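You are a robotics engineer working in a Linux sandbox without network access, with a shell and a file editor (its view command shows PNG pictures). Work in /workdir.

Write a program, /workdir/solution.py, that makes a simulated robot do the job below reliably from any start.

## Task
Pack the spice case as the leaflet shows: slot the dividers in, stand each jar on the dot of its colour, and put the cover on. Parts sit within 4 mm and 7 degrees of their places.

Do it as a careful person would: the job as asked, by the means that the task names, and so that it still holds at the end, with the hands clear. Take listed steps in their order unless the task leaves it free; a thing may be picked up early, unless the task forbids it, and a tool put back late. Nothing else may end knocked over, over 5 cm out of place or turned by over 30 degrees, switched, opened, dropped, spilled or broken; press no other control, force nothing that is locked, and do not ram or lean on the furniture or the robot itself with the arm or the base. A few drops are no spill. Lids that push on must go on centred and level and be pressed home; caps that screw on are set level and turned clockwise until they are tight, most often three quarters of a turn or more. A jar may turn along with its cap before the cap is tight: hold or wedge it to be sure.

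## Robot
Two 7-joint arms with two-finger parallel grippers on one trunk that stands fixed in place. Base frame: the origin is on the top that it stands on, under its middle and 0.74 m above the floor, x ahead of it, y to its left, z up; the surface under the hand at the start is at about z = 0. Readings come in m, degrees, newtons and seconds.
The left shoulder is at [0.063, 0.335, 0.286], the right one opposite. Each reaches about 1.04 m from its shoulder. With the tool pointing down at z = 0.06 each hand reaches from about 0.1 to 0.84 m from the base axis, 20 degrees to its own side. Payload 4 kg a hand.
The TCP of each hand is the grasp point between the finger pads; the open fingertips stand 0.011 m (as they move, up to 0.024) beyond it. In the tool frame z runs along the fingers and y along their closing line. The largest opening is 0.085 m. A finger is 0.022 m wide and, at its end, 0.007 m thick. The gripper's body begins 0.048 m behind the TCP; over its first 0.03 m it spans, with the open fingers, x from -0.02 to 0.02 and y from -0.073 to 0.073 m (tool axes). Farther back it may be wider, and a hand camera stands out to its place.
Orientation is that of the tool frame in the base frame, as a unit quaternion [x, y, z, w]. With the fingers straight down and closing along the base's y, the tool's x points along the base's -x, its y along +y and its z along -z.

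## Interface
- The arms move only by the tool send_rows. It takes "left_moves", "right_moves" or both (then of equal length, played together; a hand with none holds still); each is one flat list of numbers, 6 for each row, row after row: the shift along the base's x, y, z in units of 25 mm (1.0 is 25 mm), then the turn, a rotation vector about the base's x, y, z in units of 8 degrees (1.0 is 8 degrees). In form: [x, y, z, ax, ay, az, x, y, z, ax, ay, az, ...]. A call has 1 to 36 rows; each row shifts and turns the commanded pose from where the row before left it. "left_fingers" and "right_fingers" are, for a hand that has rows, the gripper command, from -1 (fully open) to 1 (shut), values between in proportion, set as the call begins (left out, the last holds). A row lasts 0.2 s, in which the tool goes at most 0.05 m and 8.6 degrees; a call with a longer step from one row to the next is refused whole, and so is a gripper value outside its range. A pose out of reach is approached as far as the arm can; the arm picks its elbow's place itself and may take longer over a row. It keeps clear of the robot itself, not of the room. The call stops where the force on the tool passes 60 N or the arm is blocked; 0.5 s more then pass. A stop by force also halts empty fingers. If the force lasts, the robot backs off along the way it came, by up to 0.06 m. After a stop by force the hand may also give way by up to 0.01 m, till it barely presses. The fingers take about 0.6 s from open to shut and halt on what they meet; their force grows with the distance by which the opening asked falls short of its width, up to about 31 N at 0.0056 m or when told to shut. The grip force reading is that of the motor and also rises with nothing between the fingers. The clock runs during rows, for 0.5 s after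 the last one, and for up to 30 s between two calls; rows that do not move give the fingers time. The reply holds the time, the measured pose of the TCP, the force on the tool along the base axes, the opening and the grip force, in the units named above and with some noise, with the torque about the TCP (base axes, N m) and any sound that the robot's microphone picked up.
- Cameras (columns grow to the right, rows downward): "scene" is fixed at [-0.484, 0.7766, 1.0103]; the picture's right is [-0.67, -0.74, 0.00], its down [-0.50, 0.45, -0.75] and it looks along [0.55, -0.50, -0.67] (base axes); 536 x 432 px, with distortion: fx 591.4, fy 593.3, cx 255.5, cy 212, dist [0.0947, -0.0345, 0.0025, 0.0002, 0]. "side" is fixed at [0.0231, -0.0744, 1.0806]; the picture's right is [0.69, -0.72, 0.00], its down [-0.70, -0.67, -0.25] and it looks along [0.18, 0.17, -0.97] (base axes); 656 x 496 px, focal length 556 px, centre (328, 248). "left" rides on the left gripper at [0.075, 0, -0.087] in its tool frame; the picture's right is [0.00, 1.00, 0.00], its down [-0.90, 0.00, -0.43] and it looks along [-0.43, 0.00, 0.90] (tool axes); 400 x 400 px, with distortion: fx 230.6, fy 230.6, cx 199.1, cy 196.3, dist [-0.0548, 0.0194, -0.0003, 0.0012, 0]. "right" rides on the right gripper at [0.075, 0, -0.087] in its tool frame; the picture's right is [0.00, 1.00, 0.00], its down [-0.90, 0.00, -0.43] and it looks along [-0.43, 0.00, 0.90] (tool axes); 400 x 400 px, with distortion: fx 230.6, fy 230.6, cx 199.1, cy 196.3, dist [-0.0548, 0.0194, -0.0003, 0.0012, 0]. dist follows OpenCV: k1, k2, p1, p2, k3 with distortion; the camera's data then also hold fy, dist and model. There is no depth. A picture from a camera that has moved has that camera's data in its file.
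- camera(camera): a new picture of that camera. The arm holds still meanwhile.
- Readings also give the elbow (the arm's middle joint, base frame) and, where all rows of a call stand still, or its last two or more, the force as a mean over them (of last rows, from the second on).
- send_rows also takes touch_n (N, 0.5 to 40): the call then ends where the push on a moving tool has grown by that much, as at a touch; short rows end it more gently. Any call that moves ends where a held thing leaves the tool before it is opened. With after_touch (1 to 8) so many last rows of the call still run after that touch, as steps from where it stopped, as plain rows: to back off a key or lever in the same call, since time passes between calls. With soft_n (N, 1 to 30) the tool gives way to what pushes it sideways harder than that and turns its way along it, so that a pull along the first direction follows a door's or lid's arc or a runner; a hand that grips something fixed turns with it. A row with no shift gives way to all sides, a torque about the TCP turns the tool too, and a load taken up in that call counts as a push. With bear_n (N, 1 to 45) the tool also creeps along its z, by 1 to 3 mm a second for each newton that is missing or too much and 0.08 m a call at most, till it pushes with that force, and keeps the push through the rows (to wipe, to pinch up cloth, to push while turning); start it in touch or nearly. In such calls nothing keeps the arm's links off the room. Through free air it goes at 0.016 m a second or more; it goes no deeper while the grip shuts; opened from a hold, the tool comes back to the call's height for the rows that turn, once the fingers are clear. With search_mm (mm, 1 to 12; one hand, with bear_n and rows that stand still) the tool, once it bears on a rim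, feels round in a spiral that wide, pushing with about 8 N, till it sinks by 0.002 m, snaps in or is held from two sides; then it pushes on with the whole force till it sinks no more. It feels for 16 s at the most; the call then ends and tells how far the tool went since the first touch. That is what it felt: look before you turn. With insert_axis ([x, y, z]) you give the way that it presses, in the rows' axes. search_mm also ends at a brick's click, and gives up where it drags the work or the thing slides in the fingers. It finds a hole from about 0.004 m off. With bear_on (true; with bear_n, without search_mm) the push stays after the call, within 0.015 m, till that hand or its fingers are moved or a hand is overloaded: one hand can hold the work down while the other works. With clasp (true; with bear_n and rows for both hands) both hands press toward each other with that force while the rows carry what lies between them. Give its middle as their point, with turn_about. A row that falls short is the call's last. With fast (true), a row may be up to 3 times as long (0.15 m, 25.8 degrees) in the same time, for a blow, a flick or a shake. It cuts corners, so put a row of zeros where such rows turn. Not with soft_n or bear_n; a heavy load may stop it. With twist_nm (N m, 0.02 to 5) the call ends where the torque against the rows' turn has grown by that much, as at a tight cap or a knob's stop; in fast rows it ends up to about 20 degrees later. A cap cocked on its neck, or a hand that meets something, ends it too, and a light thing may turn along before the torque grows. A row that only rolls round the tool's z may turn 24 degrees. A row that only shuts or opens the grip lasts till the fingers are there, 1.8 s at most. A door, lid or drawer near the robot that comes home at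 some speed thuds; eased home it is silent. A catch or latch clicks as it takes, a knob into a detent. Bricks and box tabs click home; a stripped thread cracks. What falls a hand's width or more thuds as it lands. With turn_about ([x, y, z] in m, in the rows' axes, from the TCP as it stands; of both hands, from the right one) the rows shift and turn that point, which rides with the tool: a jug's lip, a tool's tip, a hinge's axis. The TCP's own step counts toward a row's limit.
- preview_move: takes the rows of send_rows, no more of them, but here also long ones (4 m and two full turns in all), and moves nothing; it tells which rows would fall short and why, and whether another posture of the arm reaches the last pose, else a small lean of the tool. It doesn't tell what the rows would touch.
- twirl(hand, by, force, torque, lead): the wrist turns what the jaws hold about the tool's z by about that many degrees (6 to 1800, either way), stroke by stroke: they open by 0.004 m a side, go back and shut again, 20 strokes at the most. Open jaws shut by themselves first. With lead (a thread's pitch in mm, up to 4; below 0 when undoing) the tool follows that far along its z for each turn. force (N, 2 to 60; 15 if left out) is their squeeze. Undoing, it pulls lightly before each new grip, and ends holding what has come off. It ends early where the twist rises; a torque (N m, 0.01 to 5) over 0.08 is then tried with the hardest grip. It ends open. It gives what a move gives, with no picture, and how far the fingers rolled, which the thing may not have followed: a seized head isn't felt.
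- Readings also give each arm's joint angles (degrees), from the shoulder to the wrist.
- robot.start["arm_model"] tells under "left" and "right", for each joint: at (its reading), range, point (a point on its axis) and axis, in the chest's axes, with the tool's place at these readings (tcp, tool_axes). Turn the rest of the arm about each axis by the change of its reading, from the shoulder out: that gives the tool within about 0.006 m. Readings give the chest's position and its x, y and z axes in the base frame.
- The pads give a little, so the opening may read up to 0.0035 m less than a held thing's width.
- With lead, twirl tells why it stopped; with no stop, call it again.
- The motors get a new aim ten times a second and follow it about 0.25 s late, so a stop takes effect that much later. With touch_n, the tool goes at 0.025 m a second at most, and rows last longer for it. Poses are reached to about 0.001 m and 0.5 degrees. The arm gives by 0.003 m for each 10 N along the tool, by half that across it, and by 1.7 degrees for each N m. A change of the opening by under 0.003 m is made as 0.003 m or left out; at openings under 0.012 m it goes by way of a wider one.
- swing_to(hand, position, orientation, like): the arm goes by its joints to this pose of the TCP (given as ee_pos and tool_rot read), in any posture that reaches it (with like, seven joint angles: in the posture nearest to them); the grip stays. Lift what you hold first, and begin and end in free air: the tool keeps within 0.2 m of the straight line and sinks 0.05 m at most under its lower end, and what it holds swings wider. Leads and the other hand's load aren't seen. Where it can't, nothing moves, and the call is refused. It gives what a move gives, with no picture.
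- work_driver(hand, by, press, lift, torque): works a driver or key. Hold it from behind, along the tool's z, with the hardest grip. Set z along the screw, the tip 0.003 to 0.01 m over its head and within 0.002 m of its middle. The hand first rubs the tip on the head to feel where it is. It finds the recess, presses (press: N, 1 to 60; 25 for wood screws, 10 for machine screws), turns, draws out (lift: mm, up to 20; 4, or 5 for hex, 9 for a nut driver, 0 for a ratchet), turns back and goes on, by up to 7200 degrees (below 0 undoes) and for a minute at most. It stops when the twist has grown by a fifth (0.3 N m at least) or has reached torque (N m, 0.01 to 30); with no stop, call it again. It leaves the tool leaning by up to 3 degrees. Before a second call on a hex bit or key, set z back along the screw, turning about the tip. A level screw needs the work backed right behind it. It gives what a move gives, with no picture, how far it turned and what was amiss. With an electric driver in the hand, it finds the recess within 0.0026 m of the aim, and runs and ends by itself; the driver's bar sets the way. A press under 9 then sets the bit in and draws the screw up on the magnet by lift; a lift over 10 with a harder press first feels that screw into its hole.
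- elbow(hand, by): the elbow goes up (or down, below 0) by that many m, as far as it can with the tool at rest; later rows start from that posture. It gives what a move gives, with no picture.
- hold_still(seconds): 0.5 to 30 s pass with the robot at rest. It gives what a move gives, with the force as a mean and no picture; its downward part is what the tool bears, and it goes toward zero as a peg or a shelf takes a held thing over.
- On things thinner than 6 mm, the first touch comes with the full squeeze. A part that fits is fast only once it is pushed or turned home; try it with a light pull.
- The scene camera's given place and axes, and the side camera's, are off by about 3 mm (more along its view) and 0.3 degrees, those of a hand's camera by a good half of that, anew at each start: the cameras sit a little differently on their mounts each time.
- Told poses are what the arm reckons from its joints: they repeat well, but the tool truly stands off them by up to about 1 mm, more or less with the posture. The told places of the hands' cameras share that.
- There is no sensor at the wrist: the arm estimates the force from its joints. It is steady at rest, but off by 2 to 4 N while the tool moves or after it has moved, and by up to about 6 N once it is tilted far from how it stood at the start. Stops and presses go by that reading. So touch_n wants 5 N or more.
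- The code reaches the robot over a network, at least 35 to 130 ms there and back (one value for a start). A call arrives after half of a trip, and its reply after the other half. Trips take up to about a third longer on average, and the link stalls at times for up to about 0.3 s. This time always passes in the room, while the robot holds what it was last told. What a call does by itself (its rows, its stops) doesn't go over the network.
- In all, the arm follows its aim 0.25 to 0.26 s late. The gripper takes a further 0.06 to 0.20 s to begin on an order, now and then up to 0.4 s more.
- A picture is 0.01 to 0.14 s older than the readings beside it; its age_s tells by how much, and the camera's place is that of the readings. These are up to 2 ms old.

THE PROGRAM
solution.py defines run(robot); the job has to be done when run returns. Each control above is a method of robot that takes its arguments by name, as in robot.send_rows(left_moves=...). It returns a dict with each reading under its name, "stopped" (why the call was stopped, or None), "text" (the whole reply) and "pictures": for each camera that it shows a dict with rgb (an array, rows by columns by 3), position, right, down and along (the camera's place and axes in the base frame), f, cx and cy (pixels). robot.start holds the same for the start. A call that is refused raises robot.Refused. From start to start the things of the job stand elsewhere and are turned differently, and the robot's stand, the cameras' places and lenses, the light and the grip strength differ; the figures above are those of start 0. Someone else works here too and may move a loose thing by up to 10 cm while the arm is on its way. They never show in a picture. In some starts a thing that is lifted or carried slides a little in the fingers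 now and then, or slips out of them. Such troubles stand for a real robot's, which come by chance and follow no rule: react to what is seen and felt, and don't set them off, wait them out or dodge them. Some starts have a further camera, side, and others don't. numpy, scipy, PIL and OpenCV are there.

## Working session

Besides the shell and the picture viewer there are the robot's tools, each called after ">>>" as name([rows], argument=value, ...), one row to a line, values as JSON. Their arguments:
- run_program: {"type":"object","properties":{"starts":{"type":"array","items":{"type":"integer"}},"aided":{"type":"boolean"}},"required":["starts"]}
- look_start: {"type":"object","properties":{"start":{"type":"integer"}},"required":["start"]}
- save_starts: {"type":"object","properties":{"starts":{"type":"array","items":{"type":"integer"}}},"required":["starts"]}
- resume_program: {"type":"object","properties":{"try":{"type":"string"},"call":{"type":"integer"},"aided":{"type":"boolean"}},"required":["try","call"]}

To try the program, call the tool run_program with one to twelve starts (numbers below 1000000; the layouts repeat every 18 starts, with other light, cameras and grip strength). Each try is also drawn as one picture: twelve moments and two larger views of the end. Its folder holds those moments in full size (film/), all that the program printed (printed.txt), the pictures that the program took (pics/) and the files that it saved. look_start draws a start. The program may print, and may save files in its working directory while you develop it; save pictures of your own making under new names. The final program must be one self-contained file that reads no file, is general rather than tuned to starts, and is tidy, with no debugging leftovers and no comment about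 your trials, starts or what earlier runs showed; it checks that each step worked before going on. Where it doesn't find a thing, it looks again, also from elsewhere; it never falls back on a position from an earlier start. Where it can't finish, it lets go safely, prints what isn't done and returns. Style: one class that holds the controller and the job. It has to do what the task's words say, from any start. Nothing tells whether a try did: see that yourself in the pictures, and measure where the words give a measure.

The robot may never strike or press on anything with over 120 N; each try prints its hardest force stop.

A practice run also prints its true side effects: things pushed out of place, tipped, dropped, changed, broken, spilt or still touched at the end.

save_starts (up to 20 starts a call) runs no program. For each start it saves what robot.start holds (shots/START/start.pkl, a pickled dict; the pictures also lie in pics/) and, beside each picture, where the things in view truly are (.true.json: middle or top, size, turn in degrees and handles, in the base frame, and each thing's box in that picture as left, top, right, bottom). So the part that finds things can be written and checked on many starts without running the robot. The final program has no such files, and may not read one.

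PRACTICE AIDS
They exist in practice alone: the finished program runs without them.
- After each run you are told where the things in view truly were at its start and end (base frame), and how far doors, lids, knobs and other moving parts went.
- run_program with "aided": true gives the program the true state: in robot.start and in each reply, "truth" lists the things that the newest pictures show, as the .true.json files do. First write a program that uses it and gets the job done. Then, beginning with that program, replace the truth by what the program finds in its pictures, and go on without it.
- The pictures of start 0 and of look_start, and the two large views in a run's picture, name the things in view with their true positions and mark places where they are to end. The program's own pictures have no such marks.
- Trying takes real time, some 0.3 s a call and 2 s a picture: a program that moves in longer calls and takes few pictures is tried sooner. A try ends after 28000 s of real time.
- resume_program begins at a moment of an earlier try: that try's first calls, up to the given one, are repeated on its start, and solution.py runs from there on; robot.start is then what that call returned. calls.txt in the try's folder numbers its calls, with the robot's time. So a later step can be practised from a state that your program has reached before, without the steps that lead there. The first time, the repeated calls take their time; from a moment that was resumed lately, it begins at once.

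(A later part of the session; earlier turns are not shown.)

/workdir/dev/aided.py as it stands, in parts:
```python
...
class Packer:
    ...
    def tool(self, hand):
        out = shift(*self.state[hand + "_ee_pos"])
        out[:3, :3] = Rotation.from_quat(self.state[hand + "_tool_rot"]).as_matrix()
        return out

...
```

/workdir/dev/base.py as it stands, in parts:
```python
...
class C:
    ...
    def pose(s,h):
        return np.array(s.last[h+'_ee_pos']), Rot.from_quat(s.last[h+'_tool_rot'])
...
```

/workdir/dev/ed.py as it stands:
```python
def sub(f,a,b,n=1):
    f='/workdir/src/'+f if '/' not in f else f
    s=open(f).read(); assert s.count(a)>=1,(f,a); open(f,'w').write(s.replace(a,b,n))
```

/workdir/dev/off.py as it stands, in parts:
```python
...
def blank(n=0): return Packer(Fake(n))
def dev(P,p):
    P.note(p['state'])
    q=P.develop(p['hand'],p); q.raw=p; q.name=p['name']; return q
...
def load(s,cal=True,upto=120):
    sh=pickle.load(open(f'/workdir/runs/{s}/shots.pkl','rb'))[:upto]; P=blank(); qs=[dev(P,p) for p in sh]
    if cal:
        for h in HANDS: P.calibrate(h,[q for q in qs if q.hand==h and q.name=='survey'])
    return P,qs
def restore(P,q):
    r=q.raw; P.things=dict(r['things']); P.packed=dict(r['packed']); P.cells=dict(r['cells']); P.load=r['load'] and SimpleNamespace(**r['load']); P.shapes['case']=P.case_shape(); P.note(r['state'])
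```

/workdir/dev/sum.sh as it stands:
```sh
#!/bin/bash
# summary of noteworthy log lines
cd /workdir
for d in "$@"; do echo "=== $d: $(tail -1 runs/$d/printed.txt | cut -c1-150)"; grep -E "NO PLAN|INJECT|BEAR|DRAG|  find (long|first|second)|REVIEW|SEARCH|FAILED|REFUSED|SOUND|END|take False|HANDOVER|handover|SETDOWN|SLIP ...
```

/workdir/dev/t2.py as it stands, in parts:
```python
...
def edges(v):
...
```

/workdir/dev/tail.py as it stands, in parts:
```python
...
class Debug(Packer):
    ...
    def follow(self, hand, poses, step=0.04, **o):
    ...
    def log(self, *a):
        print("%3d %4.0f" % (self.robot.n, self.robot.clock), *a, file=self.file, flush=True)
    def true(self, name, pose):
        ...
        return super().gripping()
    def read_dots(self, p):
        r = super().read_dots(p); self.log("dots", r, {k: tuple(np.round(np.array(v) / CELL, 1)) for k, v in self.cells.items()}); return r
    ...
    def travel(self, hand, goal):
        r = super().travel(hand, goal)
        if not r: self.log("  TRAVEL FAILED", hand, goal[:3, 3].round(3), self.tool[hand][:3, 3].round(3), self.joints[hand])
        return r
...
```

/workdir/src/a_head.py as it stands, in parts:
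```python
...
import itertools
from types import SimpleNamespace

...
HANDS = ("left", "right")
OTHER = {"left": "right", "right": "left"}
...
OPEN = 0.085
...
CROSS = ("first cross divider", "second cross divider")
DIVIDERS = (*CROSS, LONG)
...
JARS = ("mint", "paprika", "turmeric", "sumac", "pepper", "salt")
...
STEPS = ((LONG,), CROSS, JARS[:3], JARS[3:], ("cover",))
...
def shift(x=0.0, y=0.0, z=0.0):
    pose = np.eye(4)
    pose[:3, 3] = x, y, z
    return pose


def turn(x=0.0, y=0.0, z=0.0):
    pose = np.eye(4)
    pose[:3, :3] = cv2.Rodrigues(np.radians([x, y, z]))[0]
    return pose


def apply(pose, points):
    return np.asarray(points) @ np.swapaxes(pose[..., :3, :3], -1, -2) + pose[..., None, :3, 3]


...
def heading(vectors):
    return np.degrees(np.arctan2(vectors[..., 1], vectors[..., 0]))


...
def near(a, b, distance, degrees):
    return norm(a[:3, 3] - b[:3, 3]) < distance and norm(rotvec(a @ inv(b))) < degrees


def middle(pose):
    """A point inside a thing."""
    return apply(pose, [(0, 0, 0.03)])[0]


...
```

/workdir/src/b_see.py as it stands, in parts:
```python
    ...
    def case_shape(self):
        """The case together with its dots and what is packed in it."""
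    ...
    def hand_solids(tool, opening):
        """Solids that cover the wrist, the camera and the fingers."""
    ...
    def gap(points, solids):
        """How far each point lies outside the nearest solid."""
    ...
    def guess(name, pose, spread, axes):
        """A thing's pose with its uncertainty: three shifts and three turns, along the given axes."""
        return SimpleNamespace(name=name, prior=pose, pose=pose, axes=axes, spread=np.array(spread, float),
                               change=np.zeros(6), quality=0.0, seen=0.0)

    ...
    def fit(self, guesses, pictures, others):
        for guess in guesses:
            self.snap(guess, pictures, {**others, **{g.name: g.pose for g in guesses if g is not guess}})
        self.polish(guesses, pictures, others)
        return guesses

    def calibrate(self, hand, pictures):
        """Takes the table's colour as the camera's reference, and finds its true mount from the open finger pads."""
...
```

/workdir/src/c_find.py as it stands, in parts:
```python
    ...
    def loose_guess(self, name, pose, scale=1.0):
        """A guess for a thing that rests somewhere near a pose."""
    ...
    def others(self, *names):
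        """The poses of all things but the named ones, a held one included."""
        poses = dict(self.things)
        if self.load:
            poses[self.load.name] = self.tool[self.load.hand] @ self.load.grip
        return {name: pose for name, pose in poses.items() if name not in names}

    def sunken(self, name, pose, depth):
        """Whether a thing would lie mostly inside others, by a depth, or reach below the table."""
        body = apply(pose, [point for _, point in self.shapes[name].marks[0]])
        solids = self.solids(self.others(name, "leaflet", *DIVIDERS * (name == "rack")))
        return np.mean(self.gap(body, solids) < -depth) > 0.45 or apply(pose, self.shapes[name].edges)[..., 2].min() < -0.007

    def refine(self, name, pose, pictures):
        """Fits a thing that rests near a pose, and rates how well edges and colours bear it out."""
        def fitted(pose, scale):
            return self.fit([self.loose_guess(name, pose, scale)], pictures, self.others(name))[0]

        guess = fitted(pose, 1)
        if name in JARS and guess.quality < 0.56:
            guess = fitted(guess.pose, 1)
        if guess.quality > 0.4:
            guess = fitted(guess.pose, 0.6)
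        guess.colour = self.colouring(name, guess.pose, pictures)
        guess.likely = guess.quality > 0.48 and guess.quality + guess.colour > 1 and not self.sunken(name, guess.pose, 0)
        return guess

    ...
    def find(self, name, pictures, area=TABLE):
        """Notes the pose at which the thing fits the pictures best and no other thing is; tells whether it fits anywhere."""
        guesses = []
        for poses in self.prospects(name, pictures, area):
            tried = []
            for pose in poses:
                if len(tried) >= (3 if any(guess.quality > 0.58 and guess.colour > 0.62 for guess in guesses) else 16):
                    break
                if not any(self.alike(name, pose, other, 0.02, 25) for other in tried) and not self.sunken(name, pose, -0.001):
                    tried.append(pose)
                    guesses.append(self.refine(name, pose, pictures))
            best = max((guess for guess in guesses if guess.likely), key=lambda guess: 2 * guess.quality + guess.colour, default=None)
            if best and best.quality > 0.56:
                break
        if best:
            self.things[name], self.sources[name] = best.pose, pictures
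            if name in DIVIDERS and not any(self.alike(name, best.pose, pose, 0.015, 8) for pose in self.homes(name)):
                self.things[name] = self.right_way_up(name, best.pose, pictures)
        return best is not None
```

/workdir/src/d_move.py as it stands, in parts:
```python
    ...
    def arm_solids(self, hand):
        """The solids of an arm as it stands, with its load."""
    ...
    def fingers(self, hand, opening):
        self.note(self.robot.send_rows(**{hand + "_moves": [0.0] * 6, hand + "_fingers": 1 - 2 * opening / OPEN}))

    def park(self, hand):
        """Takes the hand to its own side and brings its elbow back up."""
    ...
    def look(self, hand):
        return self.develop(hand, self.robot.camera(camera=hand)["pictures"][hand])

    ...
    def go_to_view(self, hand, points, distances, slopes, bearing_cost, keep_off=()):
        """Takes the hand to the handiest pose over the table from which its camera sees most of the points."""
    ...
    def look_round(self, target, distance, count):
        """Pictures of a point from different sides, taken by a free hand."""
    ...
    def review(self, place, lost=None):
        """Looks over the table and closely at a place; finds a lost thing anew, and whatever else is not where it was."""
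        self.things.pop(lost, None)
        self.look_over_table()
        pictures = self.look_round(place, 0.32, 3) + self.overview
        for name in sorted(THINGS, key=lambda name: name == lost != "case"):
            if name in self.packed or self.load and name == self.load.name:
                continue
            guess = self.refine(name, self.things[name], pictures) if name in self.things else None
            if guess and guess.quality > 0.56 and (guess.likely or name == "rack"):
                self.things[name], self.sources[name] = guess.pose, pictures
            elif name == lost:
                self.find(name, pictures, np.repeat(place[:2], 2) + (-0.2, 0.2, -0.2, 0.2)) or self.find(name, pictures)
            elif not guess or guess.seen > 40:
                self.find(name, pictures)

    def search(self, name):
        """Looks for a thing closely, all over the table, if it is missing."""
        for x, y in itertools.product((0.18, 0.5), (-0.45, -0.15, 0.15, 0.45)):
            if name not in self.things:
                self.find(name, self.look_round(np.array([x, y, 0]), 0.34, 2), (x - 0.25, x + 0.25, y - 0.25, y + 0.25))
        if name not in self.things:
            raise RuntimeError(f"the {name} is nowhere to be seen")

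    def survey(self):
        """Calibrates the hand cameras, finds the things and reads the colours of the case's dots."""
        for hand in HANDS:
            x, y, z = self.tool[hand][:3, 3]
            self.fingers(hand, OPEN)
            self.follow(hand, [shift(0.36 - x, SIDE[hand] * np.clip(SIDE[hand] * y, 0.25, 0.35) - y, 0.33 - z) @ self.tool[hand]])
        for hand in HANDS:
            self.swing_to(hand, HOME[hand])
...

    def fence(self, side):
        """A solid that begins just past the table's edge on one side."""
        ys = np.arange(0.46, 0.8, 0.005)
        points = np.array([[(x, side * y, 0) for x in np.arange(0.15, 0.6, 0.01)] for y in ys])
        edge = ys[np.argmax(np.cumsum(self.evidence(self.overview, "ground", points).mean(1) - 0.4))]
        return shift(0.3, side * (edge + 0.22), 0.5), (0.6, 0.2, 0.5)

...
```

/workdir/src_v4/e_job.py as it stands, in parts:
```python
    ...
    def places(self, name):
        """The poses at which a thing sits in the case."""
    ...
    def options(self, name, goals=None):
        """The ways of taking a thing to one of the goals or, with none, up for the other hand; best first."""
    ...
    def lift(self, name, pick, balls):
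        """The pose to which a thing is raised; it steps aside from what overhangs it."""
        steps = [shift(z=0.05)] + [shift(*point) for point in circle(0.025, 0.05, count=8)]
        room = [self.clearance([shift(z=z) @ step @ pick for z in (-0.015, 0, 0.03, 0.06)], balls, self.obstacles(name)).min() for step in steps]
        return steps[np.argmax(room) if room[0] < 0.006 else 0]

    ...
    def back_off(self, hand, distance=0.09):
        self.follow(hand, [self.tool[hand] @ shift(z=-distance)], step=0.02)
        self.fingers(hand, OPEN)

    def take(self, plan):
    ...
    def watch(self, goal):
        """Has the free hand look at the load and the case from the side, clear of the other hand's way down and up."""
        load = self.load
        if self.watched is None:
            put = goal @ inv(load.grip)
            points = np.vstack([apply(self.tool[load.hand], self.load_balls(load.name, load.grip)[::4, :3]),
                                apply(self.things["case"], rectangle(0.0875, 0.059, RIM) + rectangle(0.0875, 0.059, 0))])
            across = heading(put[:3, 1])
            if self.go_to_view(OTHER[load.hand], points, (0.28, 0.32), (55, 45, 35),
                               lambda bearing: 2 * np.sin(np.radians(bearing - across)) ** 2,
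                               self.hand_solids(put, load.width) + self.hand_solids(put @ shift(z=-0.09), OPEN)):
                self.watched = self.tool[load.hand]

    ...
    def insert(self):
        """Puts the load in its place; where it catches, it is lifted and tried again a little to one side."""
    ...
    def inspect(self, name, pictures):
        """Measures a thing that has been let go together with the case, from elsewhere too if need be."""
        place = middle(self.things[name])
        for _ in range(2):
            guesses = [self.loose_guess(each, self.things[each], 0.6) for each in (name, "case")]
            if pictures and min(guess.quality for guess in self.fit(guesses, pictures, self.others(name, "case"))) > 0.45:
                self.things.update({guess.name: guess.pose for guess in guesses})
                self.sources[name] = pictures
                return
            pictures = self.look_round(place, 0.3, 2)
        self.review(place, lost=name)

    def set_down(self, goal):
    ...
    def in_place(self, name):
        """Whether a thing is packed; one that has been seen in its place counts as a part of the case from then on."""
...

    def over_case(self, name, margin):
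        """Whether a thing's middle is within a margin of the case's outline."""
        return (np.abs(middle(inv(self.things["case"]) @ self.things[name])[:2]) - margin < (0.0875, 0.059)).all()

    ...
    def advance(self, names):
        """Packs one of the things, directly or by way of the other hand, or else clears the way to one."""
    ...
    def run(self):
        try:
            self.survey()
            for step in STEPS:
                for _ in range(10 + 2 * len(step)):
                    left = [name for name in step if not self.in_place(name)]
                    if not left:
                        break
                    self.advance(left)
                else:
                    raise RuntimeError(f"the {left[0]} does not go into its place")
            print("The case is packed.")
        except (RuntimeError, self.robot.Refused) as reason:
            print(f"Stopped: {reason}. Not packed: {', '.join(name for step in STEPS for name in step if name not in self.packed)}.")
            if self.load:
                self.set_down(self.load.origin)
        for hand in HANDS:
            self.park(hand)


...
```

```bash
cd /workdir; python - <<'E'
import sys; sys.path.insert(0,'dev')
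from ed import sub
sub('c_find.py','''    def sunken(self, name, pose, depth):
        """Whether a thing would lie mostly inside others, by a depth, or reach below the table."""
        body = apply(pose, [point for _, point in self.shapes[name].marks[0]])
        solids = self.solids(self.others(name, "leaflet", *DIVIDERS * (name == "rack")))
        return np.mean(self.gap(body, solids) < -depth) > 0.45 or apply(pose, self.shapes[name].edges)[..., 2].min() < -0.007
''','''    def possible(self, name, pose, margin):
        """Whether a thing can be at a pose: not mostly within a margin of others, under the table or in mid-air."""
        body = apply(pose, [point for _, point in self.shapes[name].marks[0]])
        corners = apply(pose, self.shapes[name].edges[:, 0])
        solids = self.solids(self.others(name, "leaflet", *DIVIDERS * (name == "rack")))
        resting = name not in JARS or np.minimum(corners[:, 2], self.gap(corners, solids)).min() < 0.012
        return resting and corners[:, 2].min() > -0.007 and np.mean(self.gap(body, solids) < margin) < 0.45
''')
sub('c_find.py','''        guess.likely = guess.quality > 0.48 and guess.quality + guess.colour > 1 and not self.sunken(name, guess.pose, 0)
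''','''        coloured = guess.colour > (0.3 if name == "case" else 1 - guess.quality)
        guess.likely = guess.quality > 0.48 and coloured and self.possible(name, guess.pose, 0)
''')
sub('c_find.py','and not self.sunken(name, pose, -0.001):','and self.possible(name, pose, 0.001):')
sub('e_job.py','''        """The pose to which a thing is raised; it steps aside from what overhangs it."""''','''        """The shift that raises a thing; outside the case it steps aside from what overhangs it."""''')
sub('e_job.py','return steps[np.argmax(room) if room[0] < 0.006 else 0]','return steps[0 if room[0] > 0.006 or self.over_case(name, 0) else np.argmax(room)]')
sub('e_job.py','''        """Measures a thing that has been let go together with the case, from elsewhere too if need be."""
        place = middle(self.things[name])
        for _ in range(2):
            guesses = [self.loose_guess(each, self.things[each], 0.6) for each in (name, "case")]
            if pictures and min(guess.quality for guess in self.fit(guesses, pictures, self.others(name, "case"))) > 0.45:
                self.things.update({guess.name: guess.pose for guess in guesses})
                self.sources[name] = pictures
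                return
            pictures = self.look_round(place, 0.3, 2)
        self.review(place, lost=name)
''','''        """Measures a thing that has been let go together with the case; what seems amiss gets a second look."""
        place = middle(self.things[name])
        for again in (False, True):
            if again:
                pictures = self.look_round(place, 0.3, 3)
            guesses = [self.loose_guess(each, self.things[each], 0.6) for each in (name, "case")]
            if pictures and min(guess.quality for guess in self.fit(guesses, pictures, self.others(name, "case"))) > 0.45:
                self.things.update({guess.name: guess.pose for guess in guesses})
                self.sources[name] = pictures
                if self.in_place(name) or again:
                    return
        self.review(place, lost=name)
''')
sub('d_move.py','''            elif not guess or guess.seen > 40:
                self.find(name, pictures)
''','''            elif not guess or guess.seen > 40:
                self.find(name, pictures)
        for name in CROSS:
            if name in self.packed and "case" in self.things and not self.load:
                self.check_square(name, pictures)

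    def check_square(self, name, pictures):
        """Counts a cross divider as loose again if it has been knocked askew and a hand can get at it."""
        place = self.things["case"] @ self.packed.pop(name)
        self.shapes["case"] = self.case_shape()
        guesses = [self.fit([self.guess(name, place @ turn(z=z), (0.0007, 0.0007, 0.0005, 0.5, 0.5, 3), place)],
                            pictures, self.others())[0] for z in range(-16, 17, 8)]
        best = max(guesses, key=lambda guess: guess.quality)
        self.things[name], self.sources[name] = best.pose, pictures
        if best.quality < 0.48 or near(best.pose, place, 0.005, 5) or not self.options(name, self.places(name)):
            self.things[name] = place
            self.in_place(name)
''')
sub('e_job.py','''    def over_case(self, name, margin):''','''    def pending(self):
        """What is left of the first step that is not done."""
        steps = ([name for name in step if not self.in_place(name)] for step in STEPS)
        return next(filter(None, steps), None)

    def over_case(self, name, margin):''')
sub('e_job.py','''            for step in STEPS:
                for _ in range(10 + 2 * len(step)):
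                    left = [name for name in step if not self.in_place(name)]
                    if not left:
                        break
                    self.advance(left)
                else:
                    raise RuntimeError(f"the {left[0]} does not go into its place")
''','''            tries = Counter()
            while names := self.pending():
                tries[len(self.packed)] += 1
                if tries[len(self.packed)] > 12:
                    raise RuntimeError(f"the {names[0]} does not go into its place")
                self.advance(names)
''')
sub('a_head.py','from types import','from collections import Counter\nfrom types import')
E
grep -n "sunken" -r src dev/*.py | cut -c1-100; grep -B6 -A8 "blocked" runs/018_start119/log.txt | cut -c1-230
cat > dev/t33.py <<'E'
import sys; sys.path.insert(0,'dev')
from off import *
for run in sys.argv[1:]:
    sh=pickle.load(open(f'/workdir/runs/{run}/shots.pkl','rb')); P=blank()
    qs=[dev(P,p) for p in sh[:12] if p['name']=='survey']
    for h in HANDS: P.calibrate(h,[q for q in qs if q.hand==h])
    ends=[i for i,p in enumerate(sh[:-1]) if 'review' in p['name'] and 'look_round' in p['name'] and 'look_round' not in sh[i+1]['name'] and any(c in p['packed'] for c in CROSS)]
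    for e in ends[:3]:
        qs=[dev(P,sh[i]) for i in range(e-10,e+1) if 'review' in sh[i]['name']]; restore(P,qs[-1]); qs=qs[-3:]+qs[:-3]
        if 'case' not in P.things: continue
        P.things['case']=P.refine('case',P.things['case'],qs).pose
        tr=[(t['yaw']-heading(P.things['case'][:3,1])+90)%180-90 for t in sh[e]['truth'] if t['name']=='cross divider']
        for n in CROSS:
            if n not in P.packed: continue
            res=[]; orig=P.fit
            def spy(*a):
                r=orig(*a); res.extend(r); return r
            P.fit=spy; P.check_square(n,qs); del P.fit
            print(run,e,len(P.packed),n[:5],n in P.packed,np.round(tr),' '.join('%.2f/%.0f'%(g.quality,(heading(g.pose[:3,0])-heading(P.things['case'][:3,1])+90)%180-90) for g in res),flush=True)
E
timeout 500 dev/both.sh t33.py 018_start113 018_start115 018_start119 011_start52 011_start57 016_start87
```

```text
118  213     fit case [32, 33] q 0.68 n 920 d [ 0.3 -0.2 -0.5 -0.   0.  -0. ] (0.298 0.176 0.024 t0 y-172) err [ 0.4 -0.2 -0.5] tilt 0 yaw +0.5
118  213   misfit second cross divider side 0.5 high 35.9 turn 0.7
121  218     fit second cross divider [34, 35] q 0.78 n 101 d [-0.1  0.   0.1 -0.   0.3  0. ] (0.271 0.172 0.026 t0 y-83) err [-0.3 -1.2  0. ] tilt 0 yaw +0.4
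121  218     fit case [34, 35] q 0.63 n 966 d [-0.4 -0.3 -0.7  0.  -0.  -0. ] (0.299 0.176 0.024 t0 y-173) err [ 0.7  0.2 -0.7] tilt 0 yaw +0.5
121  218   misfit second cross divider side 0.3 high 0.4 turn 0.5
121  218   lower 0 7 OK
123  220   stop: stopped in row 1 (left hand): the arm was blocked (arm near the other arm); the commanded pose is now the meas touch None
126  222     fit second cross divider [36, 37] q 0.78 n 146 d [-0.   0.2 -0.   0.3 -0.2  0. ] (0.271 0.172 0.026 t0 y-83) err [-0.1 -1.1 -0. ] tilt 0 yaw +0.4
126  222     fit case [36, 37] q 0.58 n 1067 d [ 0.5  0.1 -0.9  0.   0.   0. ] (0.298 0.176 0.024 t0 y-172) err [ 0.3  0.  -0.9] tilt 0 yaw +0.5
126  222   TRAVEL FAILED right [ 0.36 -0.45  0.3 ] [0.17 0.16 0.21] [73.3, 47.8, -51.1, 88.9, 69.7, 95.3, 40.0]
128  234   misfit second cross divider side 0.8 high 0.4 turn 0.2
129  234 PLAN mint right cost 0.63 lean 2/0 roll -49/-55 w 0.036 goal [0.35 0.21 0.  ] 3.9s
131  242     refine mint [38] q 0.63 c 0.78 n 150 (0.316 -0.389 0.035 t0 y-133) err [-0.5  1.  -0.2] tilt 0 yaw +0.0
131  242     refine mint [38, 0, 1] q 0.62 c 0.83 n 369 (0.316 -0.389 0.034 t0 y155) err [-0.5  0.9 -1.2] tilt 0 yaw +0.0
133  245     refine mint [39] q 0.62 c 0.76 n 199 (0.316 -0.390 0.035 t0 y178) err [ 0.   0.1 -0.1] tilt 0 yaw +0.0
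018_start113 73 5 first True [ -1. -16.] 0.42/-13 0.57/-3 0.55/-1 0.46/5 0.33/15
018_start113 73 4 secon False [ -1. -16.] 0.62/-16 0.61/-15 0.44/-10 0.29/11 0.31/18
018_start113 111 5 first True [ -1. -13.] 0.31/-15 0.54/-3 0.56/-0 0.43/4 0.36/12
018_start113 111 4 secon False [ -1. -13.] 0.64/-13 0.64/-13 0.44/-8 0.33/9 0.31/18
018_start119 74 6 first True [0. 0.] 0.45/-8 0.73/0 0.72/0 0.73/0 0.43/8
018_start119 74 6 secon True [0. 0.] 0.49/-5 0.65/0 0.65/0 0.65/0 0.45/7
018_start119 87 6 first True [0. 0.] 0.37/-16 0.70/0 0.70/0 0.71/1 0.47/6
018_start119 87 6 secon True [0. 0.] 0.38/-11 0.70/-0 0.70/0 0.70/0 0.47/6
018_start119 100 6 first True [0. 0.] 0.36/-13 0.53/-3 0.62/1 0.62/1 0.48/7
018_start119 100 6 secon True [0. 0.] 0.51/-6 0.52/-4 0.60/0 0.56/3 0.48/9
011_start57 85 5 first True [0. 0.] 0.39/-16 0.56/-3 0.75/0 0.76/1 0.39/11
011_start57 85 5 secon True [0. 0.] 0.38/-16 0.57/-3 0.70/1 0.70/1 0.50/9
011_start57 117 5 first True [0. 0.] 0.39/-15 0.58/-2 0.75/0 0.75/1 0.43/9
011_start57 117 5 secon True [0. 0.] 0.40/-11 0.56/-4 0.69/1 0.70/1 0.47/11
011_start57 149 5 first True [0. 0.] 0.35/-17 0.58/-3 0.75/0 0.75/1 0.39/12
011_start57 149 5 secon True [0. 0.] 0.42/-15 0.55/-4 0.71/0 0.71/1 0.47/11
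018_start115 40 2 first True [ 0. 89.] 0.37/-17 0.61/-0 0.63/0 0.61/1 0.46/6
018_start115 53 2 first True [  0. -90.] 0.37/-14 0.51/-4 0.64/0 0.63/0 0.47/7
018_start115 100 6 first True [0. 0.] 0.49/-7 0.58/-3 0.63/-0 0.50/5 0.40/16
018_start115 100 6 secon True [0. 0.] 0.54/-5 0.60/-1 0.62/-0 0.60/1 0.41/9
011_start52 67 5 first True [0. 0.] 0.51/-6 0.68/-0 0.63/0 0.63/1 0.48/10
011_start52 67 5 secon True [0. 0.] 0.49/-5 0.56/-2 0.59/-0 0.58/1 0.45/8
011_start52 80 5 first True [0. 0.] 0.51/-6 0.67/0 0.64/0 0.64/1 0.45/9
011_start52 80 5 secon True [0. 0.] 0.48/-6 0.58/-1 0.58/-0 0.58/1 0.49/6
016_start87 56 2 first True [ 1. -0.] 0.51/-6 0.59/-1 0.58/-0 0.57/0 0.43/8
```

```bash
cd /workdir; python - <<'E'
import sys; sys.path.insert(0,'dev')
from ed import sub
sub('e_job.py','''        self.follow(hand, [self.tool[hand] @ shift(z=-distance)], step=0.02)
        self.fingers(hand, OPEN)
''','''        """Draws a hand back along its fingers and opens it; a watching hand that is in its way makes room."""
        goal = self.tool[hand] @ shift(z=-distance)
        if not self.follow(hand, [goal], step=0.02) and self.watched is not None:
            self.park(OTHER[hand])
            self.travel(hand, goal)
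        self.fingers(hand, OPEN)
''')
sub('e_job.py','''            across = heading(put[:3, 1])
            if self.go_to_view(OTHER[load.hand], points, (0.28, 0.32), (55, 45, 35),
                               lambda bearing: 2 * np.sin(np.radians(bearing - across)) ** 2,
                               self.hand_solids(put, load.width) + self.hand_solids(put @ shift(z=-0.09), OPEN)):
''','''            across, descent = heading(put[:3, 1]), put @ inv(self.tool[load.hand])
            keep_off = [(descent @ pose, size) for pose, size in self.arm_solids(load.hand)]
            keep_off += self.hand_solids(put @ shift(z=-0.09), OPEN)
            if self.go_to_view(OTHER[load.hand], points, (0.28, 0.32), (55, 45, 35),
                               lambda bearing: 2 * np.sin(np.radians(bearing - across)) ** 2, keep_off):
''')
sub('/workdir/dev/tail.py','''    def read_dots(self, p):''','''    def fence(self, side):
        r = super().fence(side); self.log("fence", round(r[0][1, 3] - side * 0.22, 3)); return r
    def check_square(self, name, pictures):
        super().check_square(name, pictures)
        if name not in self.packed: self.log("ASKEW", name, self.true(name, self.things[name]))
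    def read_dots(self, p):''')
E
sed -i 's/NO PLAN|INJECT/NO PLAN|ASKEW|INJECT/' dev/sum.sh; dev/build.sh
```

```text
1773 solution.py
```

>>> run_program(starts=[131,123,125,129,137,135], aided=true)

```text
start 131: the program ran to its end; ended at 544 s after 342 calls; force stops 0; side effects: none; picture: runs/019_start131/film.png
truly, at the start (base frame, m): spice case middle [0.356, 0.125, 0.025], turned -43.0 degrees; long divider middle [0.312, 0.415, 0.031], turned -90.0 degrees; cross divider middle [0.242, 0.484, 0.031], turned -90.0 degrees; cross divider middle [0.241, 0.348, 0.031], turned -90.0 degrees; turmeric jar middle [0.337, -0.271, 0.044], turned 104.0 degrees; paprika jar middle [0.43, -0.379, 0.035], turned -137.0 degrees; mint jar middle [0.268, -0.136, 0.044], turned -157.0 degrees; salt jar middle [0.405, -0.132, 0.044], turned -133.0 degrees; pepper jar middle [0.062, -0.182, 0.035], turned -9.0 degrees; sumac jar middle [0.513, -0.208, 0.035], turned 117.0 degrees; spice case cover middle [0.415, 0.414, 0.047], turned -90.0 degrees; spice case leaflet middle [0.605, 0.12, 0.133], turned -90.0 degrees; jar board middle [0.341, -0.196, 0.005], turned -90.0 degrees; divider board middle [0.347, 0.415, 0.013], turned -90.0 degrees
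truly, at the end (base frame, m): spice case middle [0.357, 0.125, 0.025], turned -43.0 degrees; long divider middle [0.357, 0.125, 0.026], turned 137.0 degrees; cross divider middle [0.378, 0.105, 0.026], turned -133.0 degrees; cross divider middle [0.336, 0.145, 0.026], turned -133.0 degrees; turmeric jar middle [0.334, 0.186, 0.039], turned 151.0 degrees; paprika jar middle [0.376, 0.146, 0.039], turned -75.0 degrees; mint jar middle [0.417, 0.107, 0.039], turned -140.0 degrees; salt jar middle [0.295, 0.143, 0.039], turned -101.0 degrees; pepper jar middle [0.337, 0.104, 0.039], turned 38.0 degrees; sumac jar middle [0.379, 0.065, 0.039], turned 148.0 degrees; spice case cover middle [0.357, 0.126, 0.065], turned 137.0 degrees; divider board middle [0.345, 0.415, 0.013], turned -91.0 degrees; jar board middle [0.341, -0.196, 0.005], turned -90.0 degrees; spice case leaflet middle [0.605, 0.12, 0.133], turned -90.0 degrees; clothes basket middle [0.345, 0.692, 0.045], turned -90.0 degrees; teal t-shirt middle [0.364, 0.704, 0.04], its own corners (two of the hem, then the upper outer ends) [[0.424, 0.73, 0.005], [0.373, 0.683, 0.005], [0.257, 0.716, 0.005], [0.339, 0.744, 0.005]], the middle of its top edge [0.348, 0.723, 0.083], 17% lying open
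The case is packed.

start 123: the program ran to its end; ended at 590 s after 350 calls; force stops 0; side effects: none; picture: runs/019_start123/film.png
truly, at the start (base frame, m): spice case middle [0.309, -0.037, 0.025], turned 90.0 degrees; long divider middle [0.312, 0.25, 0.031], turned -91.0 degrees; cross divider middle [0.243, 0.318, 0.031], turned -91.0 degrees; cross divider middle [0.242, 0.182, 0.031], turned -91.0 degrees; turmeric jar middle [0.333, -0.408, 0.044], turned 147.0 degrees; paprika jar middle [0.194, -0.422, 0.044], turned -153.0 degrees; mint jar middle [0.492, -0.379, 0.04], turned -143.0 degrees; salt jar middle [0.423, -0.458, 0.044], turned 12.0 degrees; pepper jar middle [0.209, -0.204, 0.044], turned -63.0 degrees; sumac jar middle [0.214, -0.291, 0.044], turned 90.0 degrees; spice case cover middle [0.469, 0.292, 0.047], turned -164.0 degrees; jar board middle [0.333, -0.326, 0.005], turned -91.0 degrees; spice case leaflet middle [0.605, -0.03, 0.133], turned -90.0 degrees; divider board middle [0.347, 0.249, 0.013], turned -91.0 degrees
truly, at the end (base frame, m): spice case middle [0.308, -0.037, 0.025], turned 90.0 degrees; long divider middle [0.308, -0.037, 0.026], turned -90.0 degrees; cross divider middle [0.308, -0.066, 0.026], turned 180.0 degrees; cross divider middle [0.308, -0.009, 0.026], turned 180.0 degrees; turmeric jar middle [0.279, -0.094, 0.039], turned -154.0 degrees; paprika jar middle [0.28, -0.038, 0.039], turned -63.0 degrees; mint jar middle [0.28, 0.02, 0.039], turned -84.0 degrees; salt jar middle [0.336, -0.094, 0.039], turned 71.0 degrees; pepper jar middle [0.336, -0.038, 0.039], turned -63.0 degrees; sumac jar middle [0.336, 0.02, 0.039], turned 119.0 degrees; spice case cover middle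 [0.309, -0.037, 0.065], turned 89.0 degrees; jar board middle [0.333, -0.326, 0.005], turned -91.0 degrees; divider board middle [0.347, 0.249, 0.013], turned -90.0 degrees; teal t-shirt middle [0.364, 0.554, 0.04], its own corners (two of the hem, then the upper outer ends) [[0.424, 0.58, 0.005], [0.373, 0.533, 0.005], [0.257, 0.566, 0.005], [0.339, 0.594, 0.005]], the middle of its top edge [0.348, 0.573, 0.083], 17% lying open; clothes basket middle [0.345, 0.542, 0.045], turned -90.0 degrees
The case is packed.

start 125: the program ran to its end; ended at 1745 s after 900 calls; force stops 0; side effects: none; picture: runs/019_start125/film.png
truly, at the start (base frame, m): spice case middle [0.306, -0.009, 0.025], turned -95.0 degrees; long divider middle [0.307, 0.312, 0.031], turned -88.0 degrees; cross divider middle [0.235, 0.378, 0.031], turned -88.0 degrees; cross divider middle [0.239, 0.242, 0.031], turned -88.0 degrees; turmeric jar middle [0.187, -0.135, 0.04], turned -87.0 degrees; paprika jar middle [0.405, -0.28, 0.044], turned 30.0 degrees; mint jar middle [0.153, -0.334, 0.041], turned 122.0 degrees; salt jar middle [0.345, -0.419, 0.044], turned 35.0 degrees; pepper jar middle [0.286, -0.182, 0.044], turned 74.0 degrees; sumac jar middle [0.357, -0.158, 0.044], turned -84.0 degrees; spice case cover middle [0.408, 0.342, 0.047], turned -89.0 degrees; divider board middle [0.342, 0.313, 0.013], turned -88.0 degrees; spice case leaflet middle [0.604, 0.044, 0.133], turned -89.0 degrees; jar board middle [0.308, -0.291, 0.005], turned -91.0 degrees; teal t-shirt middle [0.364, 0.604, 0.04], its own corners (two of the hem, then the upper outer ends) [[0.424, 0.63, 0.005], [0.373, 0.583, 0.005], [0.257, 0.616, 0.005], [0.339, 0.644, 0.005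]], the middle of its top edge [0.348, 0.623, 0.083], 17% lying open
truly, at the end (base frame, m): spice case middle [0.305, -0.008, 0.025], turned -95.0 degrees; long divider middle [0.305, -0.008, 0.026], turned -95.0 degrees; cross divider middle [0.302, -0.036, 0.026], turned 175.0 degrees; cross divider middle [0.308, 0.02, 0.026], turned 176.0 degrees; turmeric jar middle [0.339, 0.046, 0.039], turned -107.0 degrees; paprika jar middle [0.333, -0.01, 0.039], turned 71.0 degrees; mint jar middle [0.153, -0.334, 0.041], turned 122.0 degrees; salt jar middle [0.345, -0.419, 0.044], turned 35.0 degrees; pepper jar middle [0.286, -0.182, 0.044], turned 74.0 degrees; sumac jar middle [0.426, -0.125, 0.035], turned -84.0 degrees; spice case cover middle [0.407, 0.343, 0.047], turned -89.0 degrees; divider board middle [0.341, 0.313, 0.013], turned -88.0 degrees; jar board middle [0.308, -0.291, 0.005], turned -91.0 degrees; teal t-shirt middle [0.364, 0.604, 0.04], its own corners (two of the hem, then the upper outer ends) [[0.424, 0.63, 0.005], [0.373, 0.583, 0.005], [0.257, 0.616, 0.005], [0.339, 0.644, 0.005]], the middle of its top edge [0.348, 0.623, 0.083], 17% lying open; clothes basket middle [0.345, 0.592, 0.045], turned -90.0 degrees
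Stopped: the mint does not go into its place. Not packed: mint, sumac, pepper, salt, cover.

start 129: the program ran to its end; ended at 553 s after 347 calls; force stops 0; side effects: none; picture: runs/019_start129/film.png
truly, at the start (base frame, m): spice case middle [0.335, -0.084, 0.025], turned 166.0 degrees; long divider middle [0.31, 0.21, 0.031], turned -90.0 degrees; cross divider middle [0.24, 0.278, 0.031], turned -90.0 degrees; cross divider middle [0.24, 0.142, 0.031], turned -90.0 degrees; turmeric jar middle [0.291, -0.533, 0.04], turned -35.0 degrees; paprika jar middle [0.269, -0.26, 0.044], turned -86.0 degrees; mint jar middle [0.06, -0.15, 0.035], turned -23.0 degrees; salt jar middle [0.471, -0.452, 0.044], turned -102.0 degrees; pepper jar middle [0.34, -0.286, 0.044], turned 110.0 degrees; sumac jar middle [0.218, -0.382, 0.044], turned -143.0 degrees; spice case cover middle [0.462, 0.28, 0.047], turned 13.0 degrees; spice case leaflet middle [0.605, -0.08, 0.133], turned -90.0 degrees; jar board middle [0.341, -0.377, 0.005], turned -88.0 degrees; divider board middle [0.345, 0.21, 0.013], turned -90.0 degrees
truly, at the end (base frame, m): spice case middle [0.335, -0.084, 0.025], turned 166.0 degrees; long divider middle [0.336, -0.084, 0.026], turned 166.0 degrees; cross divider middle [0.308, -0.077, 0.026], turned -104.0 degrees; cross divider middle [0.364, -0.091, 0.026], turned -104.0 degrees; turmeric jar middle [0.384, -0.125, 0.039], turned 55.0 degrees; paprika jar middle [0.329, -0.112, 0.039], turned -85.0 degrees; mint jar middle [0.274, -0.098, 0.039], turned -82.0 degrees; salt jar middle [0.398, -0.071, 0.039], turned -40.0 degrees; pepper jar middle [0.343, -0.057, 0.039], turned 141.0 degrees; sumac jar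 middle [0.287, -0.043, 0.039], turned -67.0 degrees; spice case cover middle [0.336, -0.085, 0.065], turned -13.0 degrees; jar board middle [0.341, -0.377, 0.005], turned -88.0 degrees; teal t-shirt middle [0.364, 0.504, 0.04], its own corners (two of the hem, then the upper outer ends) [[0.424, 0.53, 0.005], [0.373, 0.483, 0.005], [0.257, 0.516, 0.005], [0.339, 0.544, 0.005]], the middle of its top edge [0.348, 0.523, 0.083], 17% lying open; clothes basket middle [0.345, 0.492, 0.045], turned -90.0 degrees; divider board middle [0.345, 0.21, 0.013], turned -90.0 degrees; spice case leaflet middle [0.605, -0.08, 0.133], turned -90.0 degrees
The case is packed.

start 137: the program ran to its end; ended at 525 s after 340 calls; force stops 0; side effects: none; picture: runs/019_start137/film.png
truly, at the start (base frame, m): spice case middle [0.297, 0.177, 0.025], turned 7.0 degrees; long divider middle [0.285, 0.408, 0.031], turned -87.0 degrees; cross divider middle [0.212, 0.472, 0.031], turned -87.0 degrees; cross divider middle [0.22, 0.336, 0.031], turned -87.0 degrees; turmeric jar middle [0.399, -0.297, 0.044], turned 102.0 degrees; paprika jar middle [0.477, -0.211, 0.044], turned 8.0 degrees; mint jar middle [0.316, -0.39, 0.035], turned -55.0 degrees; salt jar middle [0.255, -0.06, 0.044], turned 24.0 degrees; pepper jar middle [0.369, -0.043, 0.044], turned -133.0 degrees; sumac jar middle [0.351, 0.04, 0.035], turned 162.0 degrees; spice case cover middle [0.477, 0.451, 0.045], turned 92.0 degrees; divider board middle [0.32, 0.41, 0.013], turned -87.0 degrees; spice case leaflet middle [0.601, 0.111, 0.133], turned -89.0 degrees; jar board middle [0.345, -0.17, 0.005], turned -90.0 degrees
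truly, at the end (base frame, m): spice case middle [0.297, 0.177, 0.025], turned 7.0 degrees; long divider middle [0.297, 0.177, 0.026], turned -173.0 degrees; cross divider middle [0.269, 0.173, 0.026], turned 97.0 degrees; cross divider middle [0.326, 0.18, 0.026], turned -83.0 degrees; turmeric jar middle [0.237, 0.198, 0.039], turned 169.0 degrees; paprika jar middle [0.294, 0.205, 0.039], turned 60.0 degrees; mint jar middle [0.351, 0.211, 0.039], turned 27.0 degrees; salt jar middle [0.245, 0.142, 0.039], turned 30.0 degrees; pepper jar middle [0.302, 0.149, 0.039], turned -111.0 degrees; sumac jar middle [0.357, 0.156, 0.039], turned 170.0 degrees; spice case cover middle [0.298, 0.176, 0.065], turned 7.0 degrees; divider board middle [0.32, 0.41, 0.013], turned -87.0 degrees; jar board middle [0.345, -0.17, 0.005], turned -90.0 degrees; spice case leaflet middle [0.601, 0.111, 0.133], turned -89.0 degrees; clothes basket middle [0.345, 0.692, 0.045], turned -90.0 degrees; teal t-shirt middle [0.363, 0.704, 0.04], its own corners (two of the hem, then the upper outer ends) [[0.424, 0.73, 0.005], [0.373, 0.683, 0.005], [0.257, 0.716, 0.005], [0.339, 0.744, 0.005]], the middle of its top edge [0.348, 0.723, 0.083], 17% lying open
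The case is packed.

start 135: the program ran to its end; ended at 623 s after 382 calls; force stops 0; side effects: none; picture: runs/019_start135/film.png
truly, at the start (base frame, m): spice case middle [0.336, -0.085, 0.025], turned 27.0 degrees; long divider middle [0.31, 0.21, 0.031], turned -90.0 degrees; cross divider middle [0.24, 0.278, 0.031], turned -90.0 degrees; cross divider middle [0.24, 0.142, 0.031], turned -90.0 degrees; turmeric jar middle [0.217, -0.576, 0.035], turned -23.0 degrees; paprika jar middle [0.43, -0.32, 0.044], turned -24.0 degrees; mint jar middle [0.351, -0.27, 0.044], turned 123.0 degrees; salt jar middle [0.48, -0.524, 0.04], turned -20.0 degrees; pepper jar middle [0.039, -0.177, 0.035], turned 162.0 degrees; sumac jar middle [0.154, -0.475, 0.025], turned 84.0 degrees; spice case cover middle [0.428, 0.278, 0.047], turned -175.0 degrees; spice case leaflet middle [0.604, -0.056, 0.133], turned -89.0 degrees; jar board middle [0.345, -0.37, 0.005], turned -90.0 degrees; divider board middle [0.345, 0.21, 0.013], turned -90.0 degrees
truly, at the end (base frame, m): spice case middle [0.337, -0.086, 0.025], turned 27.0 degrees; long divider middle [0.338, -0.086, 0.026], turned -153.0 degrees; cross divider middle [0.363, -0.073, 0.026], turned -63.0 degrees; cross divider middle [0.312, -0.099, 0.026], turned -64.0 degrees; turmeric jar middle [0.273, -0.086, 0.039], turned 109.0 degrees; paprika jar middle [0.324, -0.06, 0.039], turned 17.0 degrees; mint jar middle [0.375, -0.035, 0.039], turned 149.0 degrees; salt jar middle [0.299, -0.137, 0.039], turned 50.0 degrees; pepper jar middle [0.35, -0.112, 0.039], turned 98.0 degrees; sumac jar middle [0.401, -0.086, 0.039], turned -51.0 degrees; spice case cover middle [0.338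, -0.086, 0.065], turned -153.0 degrees; jar board middle [0.345, -0.37, 0.005], turned -90.0 degrees; teal t-shirt middle [0.364, 0.504, 0.04], its own corners (two of the hem, then the upper outer ends) [[0.424, 0.53, 0.005], [0.373, 0.483, 0.005], [0.257, 0.516, 0.005], [0.339, 0.544, 0.005]], the middle of its top edge [0.348, 0.523, 0.083], 17% lying open; clothes basket middle [0.345, 0.492, 0.045], turned -90.0 degrees; divider board middle [0.344, 0.21, 0.013], turned -90.0 degrees; spice case leaflet middle [0.604, -0.056, 0.133], turned -89.0 degrees
The case is packed.
```

```bash
cd /workdir; grep -H fence runs/019*/log.txt | cut -c5-60 | paste - -; dev/sum.sh 019_start131 019_start123 019_start129 019_start137 019_start135; grep -n -E "mint|FAILED|stop:" runs/019_start125/log.txt | grep -v "touch [67]$" | cut -c1-170 | head -50
```

```text
/019_start123/log.txt: 27   61 fence 0.51	/019_start123/log.txt: 27   61 fence -0.605
/019_start125/log.txt: 27   62 fence 0.53	/019_start125/log.txt: 27   62 fence -0.555
/019_start129/log.txt: 26   59 fence 0.505	/019_start129/log.txt: 26   59 fence -0.655
/019_start131/log.txt: 27   59 fence 0.62	/019_start131/log.txt: 27   59 fence -0.46
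/019_start135/log.txt: 27   58 fence 0.645	/019_start135/log.txt: 27   58 fence -0.655
/019_start137/log.txt: 27   59 fence 0.62	/019_start137/log.txt: 27   59 fence -0.46
=== 019_start131: The case is packed.
342  544 END ALL real 659 cpu 85 MB 315 pics 98
=== 019_start123: The case is packed.
350  590 END ALL real 644 cpu 75 MB 328 pics 97
=== 019_start129: The case is packed.
347  553 END ALL real 663 cpu 81 MB 316 pics 97
=== 019_start137: The case is packed.
340  525 END ALL real 620 cpu 91 MB 314 pics 97
=== 019_start135: The case is packed.
284  487 NO PLAN sumac 24
298  511 HANDOVER sumac
320  546   handover True
331  560   lower 0 7 FAILED
382  623 END ALL real 749 cpu 92 MB 310 pics 105
64: 27   62     refine mint [0, 1, 2] q 0.56 c 0.81 n 422 (0.153 -0.334 0.039 t22 y179) err [-0.2 -0.2 -1.7] tilt 23 yaw +0.0
65: 27   62     refine mint [0, 1, 2] q 0.37 c 0.58 n 435 (0.159 -0.337 0.028 t73 y62) err [  5.8  -2.6 -12.9] tilt 23 yaw +0.0
66: 27   62     refine mint [0, 1, 2] q 0.37 c 0.64 n 366 (0.151 -0.334 0.037 t104 y37) err [-1.9 -0.1 -4.2] tilt 23 yaw +0.0
67: 27   62     refine mint [0, 1, 2] q 0.37 c 0.61 n 389 (0.152 -0.336 0.039 t98 y12) err [-0.7 -2.  -2.3] tilt 23 yaw +0.0
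68: 27   62     refine mint [0, 1, 2] q 0.30 c 0.66 n 81 (-0.051 -0.751 0.036 t95 y-136) err [-204.  -417.3   -4.9] tilt 23 yaw +0.0
69: 27   62     refine mint [0, 1, 2] q 0.30 c 0.51 n 376 (0.185 -0.307 0.039 t94 y-122) err [31.6 27.2 -2.1] tilt 23 yaw +0.0
70: 27   62     refine mint [0, 1, 2] q 0.34 c 0.55 n 371 (0.156 -0.345 0.026 t95 y81) err [  3.3 -11.5 -15. ] tilt 23 yaw +0.0
71: 27   62     refine mint [0, 1, 2] q 0.36 c 0.63 n 347 (0.150 -0.339 0.032 t93 y-155) err [-2.8 -4.5 -8.7] tilt 23 yaw +0.0
72: 27   62     refine mint [0, 1, 2] q 0.35 c 0.60 n 337 (0.148 -0.337 0.031 t94 y-173) err [ -5.   -3.3 -10. ] tilt 23 yaw +0.0
73: 27   62     refine mint [0, 1, 2] q 0.32 c 0.65 n 337 (0.169 -0.295 0.038 t100 y-89) err [16.4 39.2 -2.7] tilt 23 yaw +0.0
74: 27   62     refine mint [0, 1, 2] q 0.30 c 0.56 n 355 (0.181 -0.348 0.024 t98 y129) err [ 28.2 -13.9 -16.7] tilt 23 yaw +0.0
75: 27   62     refine mint [0, 1, 2] q 0.31 c 0.58 n 375 (0.197 -0.337 0.034 t98 y168) err [44.  -2.5 -6.7] tilt 23 yaw +0.0
76: 27   62     refine mint [0, 1, 2] q 0.29 c 0.61 n 373 (0.193 -0.342 0.030 t104 y154) err [ 39.7  -7.6 -11.3] tilt 23 yaw +0.0
77: 27   62     refine mint [0, 1, 2] q 0.29 c 0.58 n 338 (0.158 -0.306 0.020 t82 y-67) err [  4.6  28.1 -20.8] tilt 23 yaw +0.0
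78: 27   62     refine mint [0, 1, 2] q 0.40 c 0.56 n 339 (0.150 -0.340 0.035 t86 y-127) err [-2.8 -5.9 -6.5] tilt 23 yaw +0.0
79: 27   62     refine mint [0, 1, 2] q 0.27 c 0.56 n 96 (-0.040 -0.735 0.038 t1 y-152) err [-193.4 -401.    -3.3] tilt 23 yaw +0.0
80: 27   62   find mint (0.153 -0.334 0.039 t22 y179) err [-0.2 -0.2 -1.7] tilt 23 yaw +0.0
127: 27   62 dots True {'mint': (np.float64(-1.0), np.float64(-0.5)), 'paprika': (np.float64(0.0), np.float64(-0.5)), 'turmeric': (np.float64(1.0), np.float64(-0.5)), 'su
165: 81  183     refine mint [22, 23, 24] q 0.55 c 0.80 n 546 (0.154 -0.334 0.040 t23 y176) err [ 0.6 -0.4 -0.7] tilt 23 yaw +0.0
166: 81  183     refine mint [22, 23, 24] q 0.34 c 0.22 n 411 (0.334 -0.075 0.041 t18 y-112) err [181.3 258.6   0.4] tilt 23 yaw +0.0
167: 81  183     refine mint [22, 23, 24] q 0.55 c 0.80 n 548 (0.154 -0.334 0.040 t23 y175) err [ 0.6 -0.4 -0.7] tilt 23 yaw +0.0
168: 81  183     refine mint [22, 23, 24] q 0.37 c 0.59 n 566 (0.159 -0.337 0.027 t76 y60) err [  5.8  -3.4 -13.8] tilt 23 yaw +0.0
169: 81  183     refine mint [22, 23, 24] q 0.27 c 0.61 n 413 (0.184 -0.294 0.037 t103 y-119) err [31.3 39.8 -4.3] tilt 23 yaw +0.0
170: 81  183     refine mint [22, 23, 24] q 0.36 c 0.59 n 555 (0.151 -0.335 0.039 t93 y2) err [-2.  -1.5 -2.5] tilt 23 yaw +0.0
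171: 81  183     refine mint [22, 23, 24] q 0.36 c 0.65 n 494 (0.151 -0.333 0.037 t106 y37) err [-2.2  0.6 -3.5] tilt 23 yaw +0.0
172: 81  183     refine mint [22, 23, 24] q 0.33 c 0.54 n 470 (0.150 -0.342 0.021 t86 y76) err [ -2.8  -8.2 -20.2] tilt 23 yaw +0.0
173: 81  183     refine mint [22, 23, 24] q 0.31 c 0.64 n 392 (0.167 -0.296 0.035 t100 y-87) err [14.3 37.9 -5.7] tilt 23 yaw +0.0
174: 81  183     refine mint [22, 23, 24] q 0.28 c 0.61 n 520 (0.190 -0.346 0.028 t105 y144) err [ 36.9 -11.6 -12.6] tilt 23 yaw +0.0
175: 81  183     refine mint [22, 23, 24] q 0.38 c 0.60 n 451 (0.148 -0.334 0.032 t94 y172) err [-5.1  0.3 -9.2] tilt 23 yaw +0.0
176: 81  183     refine mint [22, 23, 24] q 0.26 c 0.60 n 176 (-0.047 -0.747 0.039 t16 y-24) err [-200.4 -413.1   -1.7] tilt 23 yaw +0.0
177: 81  183     refine mint [22, 23, 24] q 0.35 c 0.58 n 512 (0.155 -0.336 0.031 t109 y-156) err [  2.5  -2.2 -10.2] tilt 23 yaw +0.0
178: 81  183     refine mint [22, 23, 24] q 0.30 c 0.56 n 425 (0.161 -0.301 0.028 t87 y-78) err [  7.7  32.7 -13.3] tilt 23 yaw +0.0
179: 81  183     refine mint [22, 23, 24] q 0.26 c 0.57 n 504 (0.196 -0.338 0.033 t94 y168) err [42.7 -4.5 -8. ] tilt 23 yaw +0.0
180: 81  183     refine mint [22, 23, 24] q 0.30 c 0.51 n 531 (0.148 -0.330 0.032 t76 y-33) err [-5.3  4.4 -9. ] tilt 23 yaw +0.0
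181: 81  183     refine mint [22, 23, 24] q 0.29 c 0.60 n 511 (0.191 -0.345 0.029 t108 y147) err [ 37.8 -10.8 -12.1] tilt 23 yaw +0.0
182: 81  183     refine mint [22, 23, 24] q 0.27 c 0.62 n 158 (-0.042 -0.755 0.034 t88 y-154) err [-195.2 -421.    -7. ] tilt 23 yaw +0.0
183: 81  183     refine mint [22, 23, 24] q 0.54 c 0.79 n 545 (0.153 -0.334 0.040 t23 y176) err [ 0.5 -0.4 -0.7] tilt 23 yaw +0.0
184: 81  183     refine mint [22, 23, 24] q 0.55 c 0.80 n 546 (0.154 -0.334 0.040 t23 y176) err [ 0.5 -0.4 -0.7] tilt 23 yaw +0.0
185: 81  183     refine mint [22, 23, 24] q 0.55 c 0.80 n 547 (0.154 -0.334 0.040 t23 y176) err [ 0.5 -0.4 -0.7] tilt 23 yaw +0.0
186: 81  183     refine mint [22, 23, 24] q 0.55 c 0.82 n 550 (0.154 -0.334 0.040 t23 y176) err [ 0.5 -0.4 -0.8] tilt 23 yaw +0.0
187: 81  183     refine mint [22, 23, 24] q 0.39 c 0.81 n 540 (0.160 -0.336 0.040 t35 y173) err [ 6.7 -2.2 -0.8] tilt 23 yaw +0.0
188: 81  183     refine mint [22, 23, 24] q 0.39 c 0.74 n 552 (0.138 -0.332 0.033 t13 y-9) err [-14.6   2.1  -8.5] tilt 23 yaw +0.0
189: 81  183     refine mint [22, 23, 24] q 0.54 c 0.80 n 548 (0.153 -0.334 0.040 t23 y176) err [ 0.3 -0.3 -0.8] tilt 23 yaw +0.0
190: 81  183     refine mint [22, 23, 24] q 0.37 c 0.76 n 559 (0.137 -0.332 0.034 t17 y-15) err [-16.3   2.3  -6.9] tilt 23 yaw +0.0
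191: 81  183     refine mint [22, 23, 24] q 0.39 c 0.75 n 555 (0.139 -0.333 0.034 t13 y-13) err [-14.3   1.5  -7.5] tilt 23 yaw +0.0
192: 81  183     refine mint [22, 23, 24] q 0.37 c 0.77 n 563 (0.139 -0.333 0.035 t13 y-11) err [-14.1   1.5  -6. ] tilt 23 yaw +0.0
193: 81  183     refine mint [22, 23, 24] q 0.55 c 0.80 n 548 (0.154 -0.334 0.040 t23 y176) err [ 0.6 -0.4 -0.7] tilt 23 yaw +0.0
194: 81  183     refine mint [22, 23, 24] q 0.52 c 0.52 n 385 (0.160 -0.335 0.018 t162 y-5) err [  7.1  -0.8 -22.5] tilt 23 yaw +0.0
195: 81  183     refine mint [22, 23, 24] q 0.39 c 0.70 n 462 (0.148 -0.333 0.035 t52 y172) err [-4.6  0.6 -5.5] tilt 23 yaw +0.0
196: 81  183     refine mint [22, 23, 24] q 0.38 c 0.68 n 466 (0.160 -0.336 0.041 t162 y66) err [ 6.7 -1.6 -0.5] tilt 23 yaw +0.0
```

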